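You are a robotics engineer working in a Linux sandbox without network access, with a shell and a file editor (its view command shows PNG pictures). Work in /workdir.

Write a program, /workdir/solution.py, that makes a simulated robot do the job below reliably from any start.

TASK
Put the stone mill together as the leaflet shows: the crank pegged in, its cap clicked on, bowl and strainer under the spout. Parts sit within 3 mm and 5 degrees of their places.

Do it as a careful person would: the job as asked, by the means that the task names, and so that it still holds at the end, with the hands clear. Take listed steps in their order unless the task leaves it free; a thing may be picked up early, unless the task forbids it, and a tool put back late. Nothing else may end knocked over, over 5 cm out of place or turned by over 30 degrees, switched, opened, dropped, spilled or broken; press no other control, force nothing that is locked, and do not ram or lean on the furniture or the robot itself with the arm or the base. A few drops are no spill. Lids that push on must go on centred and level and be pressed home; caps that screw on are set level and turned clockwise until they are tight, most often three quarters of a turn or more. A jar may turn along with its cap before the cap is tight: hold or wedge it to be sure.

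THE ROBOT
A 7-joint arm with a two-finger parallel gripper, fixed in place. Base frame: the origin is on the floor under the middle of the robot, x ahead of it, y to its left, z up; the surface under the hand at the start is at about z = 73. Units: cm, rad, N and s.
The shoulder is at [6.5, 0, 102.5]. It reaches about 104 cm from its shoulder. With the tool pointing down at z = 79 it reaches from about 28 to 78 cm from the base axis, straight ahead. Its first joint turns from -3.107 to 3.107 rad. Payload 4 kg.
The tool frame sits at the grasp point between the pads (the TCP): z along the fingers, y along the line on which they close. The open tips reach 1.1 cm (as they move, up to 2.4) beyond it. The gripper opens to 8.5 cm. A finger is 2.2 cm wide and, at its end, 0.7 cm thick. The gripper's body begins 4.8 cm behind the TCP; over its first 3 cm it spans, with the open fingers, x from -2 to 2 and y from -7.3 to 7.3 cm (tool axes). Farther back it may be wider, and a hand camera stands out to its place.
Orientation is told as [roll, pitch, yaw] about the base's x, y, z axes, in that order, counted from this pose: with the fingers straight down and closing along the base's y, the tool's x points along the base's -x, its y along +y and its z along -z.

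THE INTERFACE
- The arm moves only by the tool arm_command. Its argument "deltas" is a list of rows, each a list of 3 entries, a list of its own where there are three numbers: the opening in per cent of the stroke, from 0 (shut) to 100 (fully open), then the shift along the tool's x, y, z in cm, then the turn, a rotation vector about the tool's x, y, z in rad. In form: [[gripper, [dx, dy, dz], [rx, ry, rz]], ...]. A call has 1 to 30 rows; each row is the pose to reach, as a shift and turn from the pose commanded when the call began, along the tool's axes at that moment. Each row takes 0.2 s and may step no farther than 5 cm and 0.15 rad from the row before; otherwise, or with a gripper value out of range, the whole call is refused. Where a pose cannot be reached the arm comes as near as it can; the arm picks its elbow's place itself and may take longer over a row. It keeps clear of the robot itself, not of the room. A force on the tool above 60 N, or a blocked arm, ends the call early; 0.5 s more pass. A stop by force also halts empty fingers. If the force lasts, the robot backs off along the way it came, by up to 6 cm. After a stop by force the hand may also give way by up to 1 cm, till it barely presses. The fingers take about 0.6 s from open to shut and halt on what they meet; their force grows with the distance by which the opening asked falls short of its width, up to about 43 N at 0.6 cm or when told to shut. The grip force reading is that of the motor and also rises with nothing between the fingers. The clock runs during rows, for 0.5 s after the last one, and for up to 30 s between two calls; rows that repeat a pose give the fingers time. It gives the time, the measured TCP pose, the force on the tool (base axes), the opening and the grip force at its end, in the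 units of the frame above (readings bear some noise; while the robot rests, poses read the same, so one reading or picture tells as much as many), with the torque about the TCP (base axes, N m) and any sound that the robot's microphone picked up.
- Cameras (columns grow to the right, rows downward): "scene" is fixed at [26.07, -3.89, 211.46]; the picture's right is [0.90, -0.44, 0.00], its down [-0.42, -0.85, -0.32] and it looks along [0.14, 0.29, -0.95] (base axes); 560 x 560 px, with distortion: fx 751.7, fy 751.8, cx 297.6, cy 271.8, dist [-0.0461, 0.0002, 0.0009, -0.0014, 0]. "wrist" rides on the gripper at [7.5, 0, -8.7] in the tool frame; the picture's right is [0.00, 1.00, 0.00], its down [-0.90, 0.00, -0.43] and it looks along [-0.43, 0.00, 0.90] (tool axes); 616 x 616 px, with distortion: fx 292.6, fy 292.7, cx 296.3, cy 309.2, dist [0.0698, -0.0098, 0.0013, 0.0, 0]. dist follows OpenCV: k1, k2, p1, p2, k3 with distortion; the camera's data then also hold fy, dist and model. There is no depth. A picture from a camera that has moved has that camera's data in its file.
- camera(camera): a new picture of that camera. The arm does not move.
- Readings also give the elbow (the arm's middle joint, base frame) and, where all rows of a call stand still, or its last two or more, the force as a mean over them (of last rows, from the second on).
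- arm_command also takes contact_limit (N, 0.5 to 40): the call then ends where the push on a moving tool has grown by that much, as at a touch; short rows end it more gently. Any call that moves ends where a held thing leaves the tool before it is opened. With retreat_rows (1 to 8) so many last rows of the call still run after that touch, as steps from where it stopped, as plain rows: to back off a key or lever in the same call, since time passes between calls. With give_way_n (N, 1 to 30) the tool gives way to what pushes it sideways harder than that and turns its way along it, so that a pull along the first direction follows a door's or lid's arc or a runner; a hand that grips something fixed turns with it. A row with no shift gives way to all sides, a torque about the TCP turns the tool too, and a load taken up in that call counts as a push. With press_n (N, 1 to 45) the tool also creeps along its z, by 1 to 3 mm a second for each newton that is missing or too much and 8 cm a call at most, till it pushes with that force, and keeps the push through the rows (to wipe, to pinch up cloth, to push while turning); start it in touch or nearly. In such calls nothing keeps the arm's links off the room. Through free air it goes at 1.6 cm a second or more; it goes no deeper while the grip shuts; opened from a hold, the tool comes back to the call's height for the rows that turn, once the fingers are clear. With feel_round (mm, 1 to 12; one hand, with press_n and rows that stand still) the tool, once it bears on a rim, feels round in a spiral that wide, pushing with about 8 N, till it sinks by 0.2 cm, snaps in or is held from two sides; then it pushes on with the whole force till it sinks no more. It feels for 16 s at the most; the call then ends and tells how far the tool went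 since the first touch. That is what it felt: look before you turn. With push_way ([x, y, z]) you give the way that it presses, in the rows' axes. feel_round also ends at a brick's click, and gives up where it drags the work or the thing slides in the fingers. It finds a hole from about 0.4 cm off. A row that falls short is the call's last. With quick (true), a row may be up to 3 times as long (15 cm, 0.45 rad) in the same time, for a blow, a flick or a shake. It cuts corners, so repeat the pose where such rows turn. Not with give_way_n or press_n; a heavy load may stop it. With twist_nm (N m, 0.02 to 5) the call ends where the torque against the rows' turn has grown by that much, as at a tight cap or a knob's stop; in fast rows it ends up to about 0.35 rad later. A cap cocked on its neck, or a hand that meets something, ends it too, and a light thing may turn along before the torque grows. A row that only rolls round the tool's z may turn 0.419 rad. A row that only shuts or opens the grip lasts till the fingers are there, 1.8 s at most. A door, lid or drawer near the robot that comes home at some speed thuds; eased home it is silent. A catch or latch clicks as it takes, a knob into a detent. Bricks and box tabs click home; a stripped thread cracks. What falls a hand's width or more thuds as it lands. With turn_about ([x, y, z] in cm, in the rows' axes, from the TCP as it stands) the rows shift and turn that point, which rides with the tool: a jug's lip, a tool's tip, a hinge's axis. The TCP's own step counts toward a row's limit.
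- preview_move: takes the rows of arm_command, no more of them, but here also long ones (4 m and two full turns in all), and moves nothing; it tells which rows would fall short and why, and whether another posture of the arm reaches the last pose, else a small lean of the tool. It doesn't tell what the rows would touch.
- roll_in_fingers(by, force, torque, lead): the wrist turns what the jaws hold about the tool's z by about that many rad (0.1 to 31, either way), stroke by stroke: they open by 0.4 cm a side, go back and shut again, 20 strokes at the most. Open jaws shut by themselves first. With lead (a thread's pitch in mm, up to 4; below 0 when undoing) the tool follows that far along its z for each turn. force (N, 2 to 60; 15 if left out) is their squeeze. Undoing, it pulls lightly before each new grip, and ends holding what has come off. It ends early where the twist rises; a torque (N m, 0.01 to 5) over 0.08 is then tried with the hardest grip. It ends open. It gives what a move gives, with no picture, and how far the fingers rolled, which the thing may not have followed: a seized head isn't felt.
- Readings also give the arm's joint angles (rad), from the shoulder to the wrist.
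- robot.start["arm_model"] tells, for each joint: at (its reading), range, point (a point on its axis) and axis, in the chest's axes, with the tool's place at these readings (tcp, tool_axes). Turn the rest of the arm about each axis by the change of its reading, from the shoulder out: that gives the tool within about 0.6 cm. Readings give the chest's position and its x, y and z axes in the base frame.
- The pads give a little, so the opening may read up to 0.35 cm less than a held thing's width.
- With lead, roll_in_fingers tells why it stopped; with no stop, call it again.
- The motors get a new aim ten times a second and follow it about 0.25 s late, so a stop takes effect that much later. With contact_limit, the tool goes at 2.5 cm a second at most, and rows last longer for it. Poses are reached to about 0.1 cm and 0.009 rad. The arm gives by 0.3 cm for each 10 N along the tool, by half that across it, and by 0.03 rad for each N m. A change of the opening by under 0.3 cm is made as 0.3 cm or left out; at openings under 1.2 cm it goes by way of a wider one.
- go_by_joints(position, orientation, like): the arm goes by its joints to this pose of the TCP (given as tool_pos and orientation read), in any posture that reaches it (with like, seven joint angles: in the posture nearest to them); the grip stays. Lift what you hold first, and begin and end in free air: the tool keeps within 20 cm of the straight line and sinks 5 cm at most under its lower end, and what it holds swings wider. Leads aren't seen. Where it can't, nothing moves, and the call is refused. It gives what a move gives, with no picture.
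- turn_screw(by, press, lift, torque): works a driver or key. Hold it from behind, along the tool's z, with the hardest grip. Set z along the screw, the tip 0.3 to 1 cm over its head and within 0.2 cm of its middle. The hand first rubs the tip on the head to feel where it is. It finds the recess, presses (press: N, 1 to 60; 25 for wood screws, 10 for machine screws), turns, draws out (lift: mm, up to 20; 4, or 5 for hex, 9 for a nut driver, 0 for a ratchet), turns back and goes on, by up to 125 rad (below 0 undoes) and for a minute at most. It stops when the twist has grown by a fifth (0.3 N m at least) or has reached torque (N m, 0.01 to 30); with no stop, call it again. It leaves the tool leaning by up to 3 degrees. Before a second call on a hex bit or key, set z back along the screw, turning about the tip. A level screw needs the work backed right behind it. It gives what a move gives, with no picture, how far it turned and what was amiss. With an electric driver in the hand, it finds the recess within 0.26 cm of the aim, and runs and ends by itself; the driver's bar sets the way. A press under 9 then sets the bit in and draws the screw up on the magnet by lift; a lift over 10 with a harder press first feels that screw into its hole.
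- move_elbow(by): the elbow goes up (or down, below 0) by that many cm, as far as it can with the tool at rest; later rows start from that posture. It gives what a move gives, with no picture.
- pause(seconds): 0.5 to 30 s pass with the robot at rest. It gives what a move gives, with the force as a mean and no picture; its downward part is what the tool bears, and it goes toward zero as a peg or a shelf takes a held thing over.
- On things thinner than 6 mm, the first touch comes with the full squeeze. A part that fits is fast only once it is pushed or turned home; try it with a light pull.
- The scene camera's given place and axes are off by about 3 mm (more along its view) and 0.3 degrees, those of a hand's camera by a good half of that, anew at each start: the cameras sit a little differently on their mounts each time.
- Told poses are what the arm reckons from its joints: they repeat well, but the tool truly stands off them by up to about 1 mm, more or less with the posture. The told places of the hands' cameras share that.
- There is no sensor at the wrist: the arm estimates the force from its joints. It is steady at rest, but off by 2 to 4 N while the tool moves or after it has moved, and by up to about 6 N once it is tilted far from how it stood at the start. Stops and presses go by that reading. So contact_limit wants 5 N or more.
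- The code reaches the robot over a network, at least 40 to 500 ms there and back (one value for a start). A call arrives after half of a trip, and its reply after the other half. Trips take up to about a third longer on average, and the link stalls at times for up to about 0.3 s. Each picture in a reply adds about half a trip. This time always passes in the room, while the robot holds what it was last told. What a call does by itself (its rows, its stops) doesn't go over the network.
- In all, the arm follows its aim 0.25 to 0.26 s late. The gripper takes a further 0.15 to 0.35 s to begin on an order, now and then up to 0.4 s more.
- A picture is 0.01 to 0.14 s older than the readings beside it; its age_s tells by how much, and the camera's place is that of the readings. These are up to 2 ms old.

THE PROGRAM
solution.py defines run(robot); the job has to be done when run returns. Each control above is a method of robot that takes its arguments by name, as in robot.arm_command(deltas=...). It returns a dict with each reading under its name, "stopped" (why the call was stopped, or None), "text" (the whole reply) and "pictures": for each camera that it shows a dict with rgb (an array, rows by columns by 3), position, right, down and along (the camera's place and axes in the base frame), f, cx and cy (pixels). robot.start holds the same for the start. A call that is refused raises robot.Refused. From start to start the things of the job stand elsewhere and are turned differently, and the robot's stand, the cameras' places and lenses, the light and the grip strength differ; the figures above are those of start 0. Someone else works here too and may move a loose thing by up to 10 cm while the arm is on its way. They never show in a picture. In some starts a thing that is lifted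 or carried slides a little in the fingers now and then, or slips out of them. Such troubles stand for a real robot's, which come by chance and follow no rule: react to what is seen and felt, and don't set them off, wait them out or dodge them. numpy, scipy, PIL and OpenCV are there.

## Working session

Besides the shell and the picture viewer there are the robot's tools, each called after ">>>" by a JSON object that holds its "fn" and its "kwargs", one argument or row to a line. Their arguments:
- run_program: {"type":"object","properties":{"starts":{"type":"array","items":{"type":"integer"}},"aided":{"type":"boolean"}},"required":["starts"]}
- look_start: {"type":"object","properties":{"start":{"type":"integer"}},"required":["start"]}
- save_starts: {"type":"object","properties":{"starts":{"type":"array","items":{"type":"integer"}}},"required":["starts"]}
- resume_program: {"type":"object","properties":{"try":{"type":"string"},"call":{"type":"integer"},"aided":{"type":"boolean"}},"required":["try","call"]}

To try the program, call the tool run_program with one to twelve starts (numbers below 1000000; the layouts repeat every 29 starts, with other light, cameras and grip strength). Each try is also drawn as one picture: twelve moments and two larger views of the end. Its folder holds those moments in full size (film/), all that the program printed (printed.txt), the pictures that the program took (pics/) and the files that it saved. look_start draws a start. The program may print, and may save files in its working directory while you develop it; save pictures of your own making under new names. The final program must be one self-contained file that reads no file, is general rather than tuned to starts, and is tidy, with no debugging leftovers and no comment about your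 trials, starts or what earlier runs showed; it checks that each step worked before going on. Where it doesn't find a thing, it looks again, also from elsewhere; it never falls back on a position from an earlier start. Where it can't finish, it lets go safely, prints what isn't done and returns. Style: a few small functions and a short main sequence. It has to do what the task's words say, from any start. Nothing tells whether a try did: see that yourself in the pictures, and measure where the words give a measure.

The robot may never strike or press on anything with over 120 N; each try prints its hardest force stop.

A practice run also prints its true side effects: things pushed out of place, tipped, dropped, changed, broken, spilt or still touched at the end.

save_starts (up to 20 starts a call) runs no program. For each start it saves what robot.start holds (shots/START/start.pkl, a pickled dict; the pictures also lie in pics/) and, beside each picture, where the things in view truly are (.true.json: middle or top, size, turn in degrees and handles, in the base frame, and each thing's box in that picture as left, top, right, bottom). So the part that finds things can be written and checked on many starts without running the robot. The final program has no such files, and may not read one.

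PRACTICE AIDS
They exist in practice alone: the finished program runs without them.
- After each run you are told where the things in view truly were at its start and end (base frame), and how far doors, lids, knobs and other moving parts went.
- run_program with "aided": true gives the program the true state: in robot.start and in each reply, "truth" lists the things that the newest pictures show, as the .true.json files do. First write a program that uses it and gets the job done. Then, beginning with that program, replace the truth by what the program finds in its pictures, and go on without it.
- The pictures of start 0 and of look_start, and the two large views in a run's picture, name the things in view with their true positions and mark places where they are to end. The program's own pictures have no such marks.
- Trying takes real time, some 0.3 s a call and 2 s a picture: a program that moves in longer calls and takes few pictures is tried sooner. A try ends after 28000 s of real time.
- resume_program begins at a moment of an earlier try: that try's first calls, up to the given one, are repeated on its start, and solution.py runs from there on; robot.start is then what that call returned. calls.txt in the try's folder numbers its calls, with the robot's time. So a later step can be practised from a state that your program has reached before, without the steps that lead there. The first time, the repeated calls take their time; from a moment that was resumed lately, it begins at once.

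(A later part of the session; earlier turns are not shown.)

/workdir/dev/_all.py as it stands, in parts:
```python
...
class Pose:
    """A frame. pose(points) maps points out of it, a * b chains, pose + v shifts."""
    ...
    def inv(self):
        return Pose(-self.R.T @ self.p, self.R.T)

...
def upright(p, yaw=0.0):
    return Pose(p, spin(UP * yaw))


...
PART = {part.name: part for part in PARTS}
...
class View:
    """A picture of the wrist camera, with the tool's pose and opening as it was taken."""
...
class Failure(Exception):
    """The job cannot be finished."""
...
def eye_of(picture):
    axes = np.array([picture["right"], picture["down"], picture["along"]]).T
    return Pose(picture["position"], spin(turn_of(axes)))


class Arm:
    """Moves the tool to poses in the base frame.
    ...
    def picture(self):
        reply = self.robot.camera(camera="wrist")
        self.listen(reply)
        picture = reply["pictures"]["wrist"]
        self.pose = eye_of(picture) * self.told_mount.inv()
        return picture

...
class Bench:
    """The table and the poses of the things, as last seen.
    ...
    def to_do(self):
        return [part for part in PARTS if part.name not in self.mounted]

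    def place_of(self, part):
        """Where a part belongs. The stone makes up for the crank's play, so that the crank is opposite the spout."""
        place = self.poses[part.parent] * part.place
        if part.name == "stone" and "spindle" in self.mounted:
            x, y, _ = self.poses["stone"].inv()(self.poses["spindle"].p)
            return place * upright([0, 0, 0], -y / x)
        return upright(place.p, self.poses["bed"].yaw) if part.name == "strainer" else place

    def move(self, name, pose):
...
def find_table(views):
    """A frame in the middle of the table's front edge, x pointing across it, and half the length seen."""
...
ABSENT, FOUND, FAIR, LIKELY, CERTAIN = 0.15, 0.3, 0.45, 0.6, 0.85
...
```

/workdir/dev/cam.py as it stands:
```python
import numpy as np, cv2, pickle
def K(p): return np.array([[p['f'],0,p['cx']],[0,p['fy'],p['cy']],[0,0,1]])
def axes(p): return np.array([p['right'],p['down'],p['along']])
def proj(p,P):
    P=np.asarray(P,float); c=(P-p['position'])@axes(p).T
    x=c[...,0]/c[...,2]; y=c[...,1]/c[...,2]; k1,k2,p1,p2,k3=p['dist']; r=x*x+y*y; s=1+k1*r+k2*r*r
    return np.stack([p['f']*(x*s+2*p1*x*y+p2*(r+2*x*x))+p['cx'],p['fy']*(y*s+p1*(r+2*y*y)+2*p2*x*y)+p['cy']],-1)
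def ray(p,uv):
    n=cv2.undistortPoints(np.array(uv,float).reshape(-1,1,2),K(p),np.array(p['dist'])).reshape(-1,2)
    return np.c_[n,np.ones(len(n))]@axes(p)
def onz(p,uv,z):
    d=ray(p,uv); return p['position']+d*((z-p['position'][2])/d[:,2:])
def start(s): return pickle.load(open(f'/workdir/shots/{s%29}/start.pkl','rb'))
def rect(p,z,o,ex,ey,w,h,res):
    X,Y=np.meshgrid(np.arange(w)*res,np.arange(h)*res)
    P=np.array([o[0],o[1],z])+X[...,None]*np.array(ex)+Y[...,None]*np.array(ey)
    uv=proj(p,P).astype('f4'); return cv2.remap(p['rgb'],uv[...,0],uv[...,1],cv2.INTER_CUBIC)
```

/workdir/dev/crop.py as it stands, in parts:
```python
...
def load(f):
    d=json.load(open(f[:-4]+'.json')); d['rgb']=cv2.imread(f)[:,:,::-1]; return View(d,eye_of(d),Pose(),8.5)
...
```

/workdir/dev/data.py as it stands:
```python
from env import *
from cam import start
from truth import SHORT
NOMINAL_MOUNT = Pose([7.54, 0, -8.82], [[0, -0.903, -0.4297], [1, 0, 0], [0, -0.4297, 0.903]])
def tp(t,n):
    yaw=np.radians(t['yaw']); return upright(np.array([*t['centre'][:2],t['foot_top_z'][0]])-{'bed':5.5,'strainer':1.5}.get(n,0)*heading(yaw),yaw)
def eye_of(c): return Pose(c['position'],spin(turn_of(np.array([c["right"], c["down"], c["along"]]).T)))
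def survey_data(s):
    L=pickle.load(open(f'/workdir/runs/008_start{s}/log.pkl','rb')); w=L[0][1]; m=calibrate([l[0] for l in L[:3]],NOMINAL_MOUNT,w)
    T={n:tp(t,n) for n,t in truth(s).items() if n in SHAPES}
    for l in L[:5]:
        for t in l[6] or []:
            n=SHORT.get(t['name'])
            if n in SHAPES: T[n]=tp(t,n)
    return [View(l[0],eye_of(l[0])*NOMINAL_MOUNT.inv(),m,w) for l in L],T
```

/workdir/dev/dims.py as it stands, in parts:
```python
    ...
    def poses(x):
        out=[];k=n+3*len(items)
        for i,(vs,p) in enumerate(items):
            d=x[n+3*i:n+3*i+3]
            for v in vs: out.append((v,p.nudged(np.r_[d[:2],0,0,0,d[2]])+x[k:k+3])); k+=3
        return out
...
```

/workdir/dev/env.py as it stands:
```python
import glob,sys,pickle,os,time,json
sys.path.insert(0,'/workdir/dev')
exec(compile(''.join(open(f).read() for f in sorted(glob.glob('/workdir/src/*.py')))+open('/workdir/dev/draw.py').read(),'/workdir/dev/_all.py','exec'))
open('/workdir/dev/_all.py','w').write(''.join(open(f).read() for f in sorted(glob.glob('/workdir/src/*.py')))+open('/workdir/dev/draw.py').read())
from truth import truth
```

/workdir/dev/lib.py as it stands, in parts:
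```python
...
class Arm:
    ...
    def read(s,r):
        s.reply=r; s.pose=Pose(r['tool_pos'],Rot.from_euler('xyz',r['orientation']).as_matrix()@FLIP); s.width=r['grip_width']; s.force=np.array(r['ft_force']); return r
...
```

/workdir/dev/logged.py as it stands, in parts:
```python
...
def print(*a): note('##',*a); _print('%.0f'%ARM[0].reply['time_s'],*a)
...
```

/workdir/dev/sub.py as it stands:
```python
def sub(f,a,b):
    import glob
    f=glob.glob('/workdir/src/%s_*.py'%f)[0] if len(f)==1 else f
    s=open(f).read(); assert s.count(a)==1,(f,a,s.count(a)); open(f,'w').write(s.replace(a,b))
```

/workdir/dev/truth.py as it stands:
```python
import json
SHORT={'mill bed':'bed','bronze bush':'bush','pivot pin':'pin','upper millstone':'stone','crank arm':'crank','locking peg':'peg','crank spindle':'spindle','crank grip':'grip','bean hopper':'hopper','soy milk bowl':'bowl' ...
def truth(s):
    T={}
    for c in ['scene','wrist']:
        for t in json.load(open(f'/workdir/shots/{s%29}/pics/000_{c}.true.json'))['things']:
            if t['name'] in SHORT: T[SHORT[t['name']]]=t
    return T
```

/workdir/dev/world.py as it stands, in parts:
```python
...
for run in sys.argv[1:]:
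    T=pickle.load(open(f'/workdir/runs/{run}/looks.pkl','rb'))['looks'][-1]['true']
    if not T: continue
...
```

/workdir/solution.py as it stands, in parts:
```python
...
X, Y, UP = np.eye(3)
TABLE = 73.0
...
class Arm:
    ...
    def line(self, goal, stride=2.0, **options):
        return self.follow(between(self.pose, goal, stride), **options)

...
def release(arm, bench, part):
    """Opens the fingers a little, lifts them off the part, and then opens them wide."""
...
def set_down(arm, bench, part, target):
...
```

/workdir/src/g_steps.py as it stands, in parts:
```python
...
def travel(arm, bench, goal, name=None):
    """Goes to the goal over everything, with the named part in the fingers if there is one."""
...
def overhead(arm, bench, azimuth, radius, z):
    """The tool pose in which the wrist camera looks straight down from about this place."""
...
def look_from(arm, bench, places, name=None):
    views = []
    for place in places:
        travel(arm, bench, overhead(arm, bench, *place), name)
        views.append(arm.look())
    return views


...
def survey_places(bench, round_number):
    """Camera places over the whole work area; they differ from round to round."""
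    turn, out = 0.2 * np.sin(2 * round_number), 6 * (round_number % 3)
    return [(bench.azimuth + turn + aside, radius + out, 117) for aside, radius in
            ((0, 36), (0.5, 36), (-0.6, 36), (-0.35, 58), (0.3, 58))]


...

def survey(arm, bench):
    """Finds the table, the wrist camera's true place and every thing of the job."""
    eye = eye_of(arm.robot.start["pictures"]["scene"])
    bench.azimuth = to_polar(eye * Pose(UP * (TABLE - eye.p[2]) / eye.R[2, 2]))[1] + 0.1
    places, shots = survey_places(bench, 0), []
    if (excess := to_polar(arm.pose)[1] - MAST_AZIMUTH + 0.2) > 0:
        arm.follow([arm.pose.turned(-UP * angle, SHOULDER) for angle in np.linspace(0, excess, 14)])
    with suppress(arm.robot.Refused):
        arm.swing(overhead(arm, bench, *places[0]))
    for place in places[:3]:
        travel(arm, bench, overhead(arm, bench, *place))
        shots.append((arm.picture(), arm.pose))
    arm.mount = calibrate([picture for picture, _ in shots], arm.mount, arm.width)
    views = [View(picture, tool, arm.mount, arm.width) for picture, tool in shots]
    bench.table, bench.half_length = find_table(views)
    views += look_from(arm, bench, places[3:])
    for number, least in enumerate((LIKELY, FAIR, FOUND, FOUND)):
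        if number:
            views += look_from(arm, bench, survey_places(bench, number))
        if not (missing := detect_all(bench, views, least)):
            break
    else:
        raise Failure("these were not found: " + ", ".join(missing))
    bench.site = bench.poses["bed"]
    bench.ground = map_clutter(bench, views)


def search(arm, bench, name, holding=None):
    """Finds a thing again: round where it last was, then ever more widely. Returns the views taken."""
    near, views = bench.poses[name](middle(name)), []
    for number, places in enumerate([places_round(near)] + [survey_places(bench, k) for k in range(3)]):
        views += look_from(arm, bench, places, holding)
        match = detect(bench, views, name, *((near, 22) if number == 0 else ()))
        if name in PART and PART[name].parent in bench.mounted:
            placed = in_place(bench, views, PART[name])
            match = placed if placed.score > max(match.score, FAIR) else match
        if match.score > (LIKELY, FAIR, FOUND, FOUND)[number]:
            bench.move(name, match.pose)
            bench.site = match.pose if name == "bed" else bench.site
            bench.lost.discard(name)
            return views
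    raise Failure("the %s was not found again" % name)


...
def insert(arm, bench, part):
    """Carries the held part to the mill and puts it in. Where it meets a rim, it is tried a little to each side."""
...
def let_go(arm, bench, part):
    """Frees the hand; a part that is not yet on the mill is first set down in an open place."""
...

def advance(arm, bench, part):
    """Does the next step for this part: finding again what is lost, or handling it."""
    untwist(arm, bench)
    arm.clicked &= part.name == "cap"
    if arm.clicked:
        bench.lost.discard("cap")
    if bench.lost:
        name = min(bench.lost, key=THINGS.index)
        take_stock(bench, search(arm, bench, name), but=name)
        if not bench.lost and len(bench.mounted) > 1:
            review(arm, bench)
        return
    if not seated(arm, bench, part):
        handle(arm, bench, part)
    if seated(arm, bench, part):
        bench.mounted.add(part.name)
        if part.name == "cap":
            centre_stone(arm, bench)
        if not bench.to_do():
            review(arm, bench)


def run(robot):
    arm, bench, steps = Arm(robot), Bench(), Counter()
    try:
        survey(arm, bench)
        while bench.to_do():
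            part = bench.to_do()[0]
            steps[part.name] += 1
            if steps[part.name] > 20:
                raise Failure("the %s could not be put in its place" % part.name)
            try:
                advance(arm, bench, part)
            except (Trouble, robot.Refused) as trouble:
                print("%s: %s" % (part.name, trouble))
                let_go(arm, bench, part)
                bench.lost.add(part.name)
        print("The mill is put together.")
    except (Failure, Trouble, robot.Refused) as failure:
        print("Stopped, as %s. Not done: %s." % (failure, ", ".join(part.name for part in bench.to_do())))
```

```bash
cd /workdir; cat > dev/t30.py <<'E'
from data import *
for run in sys.argv[1:]:
    D=pickle.load(open(f'/workdir/runs/{run}/looks.pkl','rb')); out=[]; last=None
    for i,l in enumerate(D['looks']):
        if 'hopper' not in l['seats']: continue
        T=l['true']; nxt=D['looks'][min(i+1,len(D['looks'])-1)]
        bed=Pose(*nxt['poses']['bed']); e=bed.inv()(Pose(*nxt['poses']['bowl']).p)-[14.7,0,1.55]
        t=tp(T['bed'],'bed').inv()(np.array(T['bowl']['centre']))-[14.7,0,3.6]
        if np.linalg.norm(t)<1:
            tool=bed.inv()*Pose(*l['tool'])
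            s='%s t%s e%s'%('H' if l['held'] else '',t[:2],e[:2])+(' at %s'%(tool.p[:2]-[14.7,0]).round(0) if not out else '')
            if s!=last: out.append(s)
            last=s
    print(run[-2:],' | '.join(out).replace('0.','.'))
E
cd dev; python3 t30.py $(ls ../runs | grep -E '^03[128]')
```

```text
55 H t[.06 .21] e[.   .15] at [4. 2.] |  t[.06 .21] e[.03 .19] | H t[.06 .21] e[.03 .19] | H t[.06 .21] e[.06 .2 ] | H t[.06 .21] e[.05 .2 ] |  t[.06 .21] e[.05 .2 ]
56 H t[.28 .12] e[.06 .05] at [ 4. -2.] |  t[.28 .12] e[.25 .1 ] | H t[.28 .12] e[.25 .1 ] | H t[.28 .12] e[.17 .08] | H t[.28 .12] e[.2  .07] |  t[.28 .12] e[.2  .07]
57 H t[-.21 -.09] e[-.12  .07] at [ 3. -3.] |  t[-.13 -.03] e[-.1   .07] | H t[-.13 -.03] e[-.1   .07] | H t[-.13 -.03] e[.07 .08] | H t[-.13 -.03] e[.06 .08] |  t[-.13 -.03] e[.06 .08]
59 H t[ .06 -.  ] e[.15 .09] at [ 4. -1.] |  t[ .06 -.  ] e[.08 .06] | H t[ .06 -.  ] e[.08 .06] | H t[ .06 -.  ] e[-.01  .05] | H t[ .06 -.  ] e[.07 .05] |  t[ .06 -.  ] e[.07 .05]
60 H t[-.2   .16] e[-.09  .07] at [ 4. -2.] |  t[-.2   .16] e[-.1   .07] | H t[-.2   .16] e[-.1   .07] | H t[-.2   .16] e[-.13  .06] | H t[-.2   .16] e[-.2   .06] |  t[-.2   .16] e[-.2   .06]
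61 H t[-.22  .07] e[-.21  .05] at [ 4. -2.] |  t[-.22  .07] e[-.13  .09] | H t[-.22  .07] e[-.13  .09] | H t[-.22  .07] e[-.19  .1 ] | H t[-.22  .07] e[-.18  .1 ] |  t[-.22  .07] e[-.18  .1 ]
63 H t[.21 .12] e[.17 .01] at [4. 2.] |  t[.21 .12] e[.13 .01] |  t[.21 .12] e[.19 .09] |  t[.21 .12] e[.14 .05] |  t[.21 .12] e[.26 .08] |  t[.21 .12] e[.14 .05] |  t[.21 .12] e[.25 .08] |  t[.21 .12] e[.14 .05] |  t[.21 .12] e[.24 .08] |  t[.21 .12] e[.14 .05] |  t[.21 .12] e[.24 .08] |  t[.21 .12] e[.14 .05] |  t[.21 .12] e[.27 .08]
67 H t[.  .1] e[.01 .14] at [ 4. -1.] |  t[.  .1] e[-.02  .14] | H t[.  .1] e[-.02  .14] | H t[.  .1] e[-.03  .13] | H t[.  .1] e[.01 .14] |  t[.  .1] e[.01 .14]
69 H t[-.21  .07] e[-.09  .11] at [ 4. -2.] |  t[-.21  .07] e[-.12  .1 ] | H t[-.21  .07] e[-.12  .1 ] | H t[-.21  .07] e[-.05  .08] | H t[-.21  .07] e[-.15  .09] | H t[-.21  .07] e[-.01  .08] |  t[-.21  .07] e[-.01  .08]
70 H t[-.   -.04] e[-.06 -.06] at [3. 2.] |  t[-.   -.04] e[ .05 -.09] | H t[-.   -.04] e[ .05 -.09] | H t[-.   -.04] e[-.04 -.08] | H t[-.08 -.11] e[-.04 -.08] |  t[-.01 -.18] e[-.04 -.08]
95 H t[-.1  . ] e[ .06 -.02] at [ 4. -2.] |  t[-.1  . ] e[-.03 -.01] | H t[-.1  . ] e[-.03 -.01] | H t[-.1  . ] e[ .03 -.02] | H t[-.1  . ] e[-.02 -.02] | H t[. .] e[-.02 -.02] |  t[. .] e[-.02 -.02]
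97 H t[ .14 -.23] e[ .04 -.16] at [ 3. -3.] |  t[ .14 -.23] e[ .1  -.17] | H t[ .14 -.23] e[ .1  -.17] | H t[ .14 -.23] e[ .08 -.21] | H t[ .14 -.23] e[ .1  -.21] | H t[ .14 -.23] e[ .09 -.22] |  t[ .14 -.23] e[ .09 -.22]
79 H t[-.1  .1] e[-.17  .11] at [ 4. -.] |  t[-.1  .1] e[.01 .2 ] | H t[-.1  .1] e[.01 .2 ] | H t[-.1  .1] e[-.06  .17] | H t[-.1  .1] e[-.05  .18] | H t[-.06  .19] e[-.05  .18] |  t[-.1  .1] e[-.05  .18]
80 H t[-.07  .18] e[.03 .15] at [ 4. -1.] |  t[-.07  .18] e[-.    .17] | H t[-.07  .18] e[-.    .17] | H t[-.07  .18] e[-.04  .19] | H t[-.07  .18] e[.04 .18] | H t[.01 .24] e[.04 .18] |  t[-.07  .18] e[.04 .18]
81 H t[-.21 -.02] e[-.05  .  ] at [ 4. -2.] |  t[-.21 -.02] e[-.1   .03] | H t[-.21 -.02] e[-.1   .03] | H t[-.21 -.02] e[-.09 -.  ] | H t[-.21 -.02] e[-.12 -.01] |  t[-.21 -.02] e[-.12 -.01]
82 H t[-.02  .12] e[.02 .1 ] at [4. 2.] |  t[.04 .04] e[-.01  .01] | H t[.04 .04] e[-.01  .01] | H t[.04 .04] e[-.03  .01] | H t[-.02  .12] e[-.03  .01] |  t[-.02  .12] e[-.03  .01]
83 H t[-.26 -.08] e[-.09 -.12] at [ 4. -1.] |  t[-.26 -.08] e[-.2  -.05] | H t[-.26 -.08] e[-.2  -.05] | H t[-.26 -.08] e[ .03 -.1 ] | H t[-.26 -.08] e[ .02 -.11] |  t[-.26 -.08] e[ .02 -.11]
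84 H t[ .13 -.14] e[ .12 -.14] at [3. 3.] |  t[ .13 -.14] e[ .09 -.07] | H t[ .13 -.14] e[ .09 -.07] | H t[ .13 -.14] e[ .17 -.04] | H t[ .13 -.14] e[ .16 -.04] | H t[ .28 -.14] e[ .16 -.04] |  t[ .2  -.07] e[ .16 -.04]
85 H t[-.01 -.02] e[ .12 -.08] at [ 4. -2.] |  t[-.01 -.02] e[-.05 -.06] | H t[-.01 -.02] e[-.05 -.06] | H t[-.01 -.02] e[ .08 -.04] |  t[-.01 -.02] e[ .08 -.04]
86 H t[-.07 -.12] e[-.04 -.1 ] at [ 3. -3.] |  t[-.07 -.12] e[-.05 -.1 ] | H t[-.07 -.12] e[-.05 -.1 ] | H t[-.07 -.12] e[ .   -.12] | H t[-.07 -.12] e[-.04 -.12] |  t[-.07 -.12] e[-.04 -.12]
87 H t[.23 .02] e[.01 .  ] at [ 4. -1.] |  t[.23 .02] e[.26 .08] | H t[.23 .02] e[.26 .08] | H t[.23 .02] e[.25 .07] | H t[.23 .02] e[.24 .07] |  t[.23 .02] e[.24 .07]
91 H t[-.01  .16] e[.07 .16] at [ 4. -1.] |  t[-.01  .16] e[.   .18] | H t[-.01  .16] e[.   .18] | H t[-.01  .16] e[-.03  .18] | H t[-.01  .16] e[-.01  .18] | H t[.06 .23] e[-.01  .18] |  t[-.01  .16] e[-.01  .18]
93 H t[-.15 -.16] e[ .01 -.11] at [ 3. -3.] |  t[-.15 -.16] e[-.01 -.07] | H t[-.15 -.16] e[-.01 -.07] | H t[-.15 -.16] e[-.1  -.09] |  t[-.15 -.16] e[-.1  -.09]
94 H t[ .15 -.16] e[ .08 -.05] at [ 4. -1.] |  t[ .15 -.16] e[ .09 -.04] | H t[ .15 -.16] e[ .09 -.04] | H t[ .15 -.16] e[ .11 -.05] | H t[ .15 -.16] e[ .13 -.06] |  t[ .19 -.07] e[ .13 -.06]
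```

```bash
cd /workdir; cp -r src /tmp/src_038; python3 - <<'E'
import sys; sys.path.insert(0,'dev')
from sub import sub
sub('e','''        """Where a part belongs. The stone makes up for the crank's play, so that the crank is opposite the spout."""
        place = self.poses[part.parent] * part.place
''','''        """Where a part belongs. The stone makes up for the crank's play, the strainer for half of the bowl's."""
        bed, place = self.poses["bed"], self.poses[part.parent] * part.place
''')
sub('e','''        return upright(place.p, self.poses["bed"].yaw) if part.name == "strainer" else place
''','''        if part.name == "strainer":
            return upright((place.p + bed(PART["bowl"].place(part.place.p))) / 2, bed.yaw)
        return place
''')
sub('g','''def survey(arm, bench):
''','''def shots_from(arm, bench, places):
    """A picture and the tool's pose at each of these places, or as near to it as the arm gets."""
    for place in places:
        with suppress(Trouble):
            travel(arm, bench, overhead(arm, bench, *place))
        yield arm.picture(), arm.pose


def survey(arm, bench):
''')
sub('g','''    eye = eye_of(arm.robot.start["pictures"]["scene"])
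''','''    def viewed(shots):
        return [View(picture, tool, arm.mount, arm.width) for picture, tool in shots]

    eye = eye_of(arm.robot.start["pictures"]["scene"])
''')
sub('g','''    places, shots = survey_places(bench, 0), []
''','''    places = survey_places(bench, 0)
''')
sub('g','''    for place in places[:3]:
        travel(arm, bench, overhead(arm, bench, *place))
        shots.append((arm.picture(), arm.pose))
''','''    shots = list(shots_from(arm, bench, places[:3]))
''')
sub('g','''    views = [View(picture, tool, arm.mount, arm.width) for picture, tool in shots]
    bench.table, bench.half_length = find_table(views)
    views += look_from(arm, bench, places[3:])
    for number, least in enumerate((LIKELY, FAIR, FOUND, FOUND)):
        if number:
            views += look_from(arm, bench, survey_places(bench, number))
''','''    views = viewed(shots)
    bench.table, bench.half_length = find_table(views)
    for number, least in enumerate((LIKELY, FAIR, FOUND, FOUND)):
        views += viewed(shots_from(arm, bench, survey_places(bench, number) if number else places[3:]))
''')
s=open('src/g_steps.py').read()
s=s[:s.index('def run(robot):')]+'''def assemble(arm, bench):
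    """Mounts the parts in their order. After a trouble the hand is freed and the part is looked for anew."""
    steps = Counter()
    while bench.to_do():
        part = bench.to_do()[0]
        steps[part.name] += 1
        if steps[part.name] > MOST_STEPS:
            raise Failure(f"the {part.name} could not be put in its place")
        try:
            advance(arm, bench, part)
        except (Trouble, arm.robot.Refused) as trouble:
            print(f"{part.name}: {trouble}")
            let_go(arm, bench, part)
            bench.lost.add(part.name)


def run(robot):
    arm, bench = Arm(robot), Bench()
    try:
        survey(arm, bench)
        assemble(arm, bench)
        print("The mill is put together.")
    except (Failure, robot.Refused) as failure:
        if arm.held:
            let_go(arm, bench, bench.to_do()[0])
        print(f"Stopped, as {failure}. Not done: {', '.join(part.name for part in bench.to_do())}.")
'''
open('src/g_steps.py','w').write(s)
sub('g','''def advance(arm, bench, part):
''','''# ---------------------------------------------------------------- the job

MOST_STEPS = 20


def advance(arm, bench, part):
''')
sub('g','''"the %s was not found again" % name''','''f"the {name} was not found again"''')
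E
cat src/*.py > /tmp/final.py; python3 -m pyflakes /tmp/final.py 2>&1 | head; awk 'length>120 {print FILENAME": "FNR": "length}' src/*.py
python3 - <<'E'
import ast,re
src=open('/tmp/final.py').read(); t=ast.parse(src)
names=set()
for n in ast.walk(t):
    if isinstance(n,(ast.FunctionDef,ast.ClassDef)): names.add(n.name)
    if isinstance(n,ast.Name) and isinstance(n.ctx,ast.Store): names.add(n.id)
    if isinstance(n,ast.alias): names.add(n.asname or n.name)
    if isinstance(n,ast.arg): names.add(n.arg)
    if isinstance(n,ast.Attribute) and isinstance(n.ctx,ast.Store): names.add(n.attr)
print([n for n in names if len(re.findall(r'\b%s\b'%n,src))<2])
for f in ast.walk(t):
    if isinstance(f,ast.FunctionDef):
        loads={n.id for n in ast.walk(f) if isinstance(n,ast.Name) and isinstance(n.ctx,ast.Load)}
        st={n.id for n in ast.walk(f) if isinstance(n,ast.Name) and isinstance(n.ctx,ast.Store)}|{a.arg for a in f.args.args}
        if st-loads-{'_','self'}: print(f.name,st-loads-{'_','self'})
        if f.end_lineno-f.lineno>24: print('long',f.name,f.end_lineno-f.lineno)
E
```

```text
python3.13: No module named pyflakes
src/b_things.py: 50: 121
src/c_vision.py: 89: 121
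src/e_bench.py: 300: 121
src/e_bench.py: 331: 124
['__call__', '__mul__', '__add__']
long fit 26
long guesses 28
long chances 25
```

```bash
cd /workdir; sed -n 50p src/b_things.py; sed -n 89p src/c_vision.py; sed -n '300p;331p' src/e_bench.py; python3 - <<'E'
import sys; sys.path.insert(0,'dev')
from sub import sub
sub('b','''THINGS = ("bed", "block", "strainer", "stone", "bowl", "crank", "hopper", "spindle", "grip", "bush", "cap", "peg", "pin")''',
'''THINGS = ("bed", "block", "strainer", "stone", "bowl", "crank", "hopper",
          "spindle", "grip", "bush", "cap", "peg", "pin")''')
sub('c','''    before, here, after = (np.column_stack([np.interp((at + d) % run[-1], run, c) for c in np.c_[points, flat][order].T])
                           for d in (-1, 0, 1))
''','''    columns = np.c_[points, flat][order].T
    before, here, after = (np.column_stack([np.interp((at + d) % run[-1], run, column) for column in columns])
                           for d in (-1, 0, 1))
''')
sub('e','''    hole_up = [name == "cap" and match.pose.tilt > 3 for match in matches]  # Such a cap also fits when taken as upright.
''','''    # A cap with its hole up also fits when taken as upright, so a sight of the hole weighs more.
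    hole_up = [name == "cap" and match.pose.tilt > 3 for match in matches]
''')
sub('e','''"""Notes the things that match this well and returns the names of the others. Each that is found helps with the rest."""''',
'''"""Notes the things that match this well and returns the others' names. Each one found helps with the rest."""''')
sub('g','''        if plan.target:
            with suppress(Trouble):
                return set_down(arm, bench, part, plan.target)
    release(arm, bench, part)
''','''        with suppress(Trouble, arm.robot.Refused):
            if plan.target:
                return set_down(arm, bench, part, plan.target)
            arm.line(arm.pose + UP * (TABLE + 2 - arm.pose.p[2]), contact_limit=5)
    release(arm, bench, part)
''')
sub('g','''a part that is not yet on the mill is first set down in an open place."""''','''a part that is not yet on the mill is first set down, in an open place if that can be."""''')
E
awk 'length>120 {print FILENAME": "FNR": "length}' src/*.py; dev/build.sh; echo "LIMIT=1900" >> solution.py
```

```text
THINGS = ("bed", "block", "strainer", "stone", "bowl", "crank", "hopper", "spindle", "grip", "bush", "cap", "peg", "pin")
    before, here, after = (np.column_stack([np.interp((at + d) % run[-1], run, c) for c in np.c_[points, flat][order].T])
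    hole_up = [name == "cap" and match.pose.tilt > 3 for match in matches]  # Such a cap also fits when taken as upright.
    """Notes the things that match this well and returns the names of the others. Each that is found helps with the rest."""
```

```bash
cd /workdir; cat src/*.py > solution.py; python3 -m py_compile solution.py; grep -n -i -E "truth|open\(|pickle|dbg|start [0-9]" solution.py; wc -l solution.py; md5sum solution.py
```

```text
1766 solution.py
96723f1fcf94b2a29f362a02d87cecd0  solution.py
```

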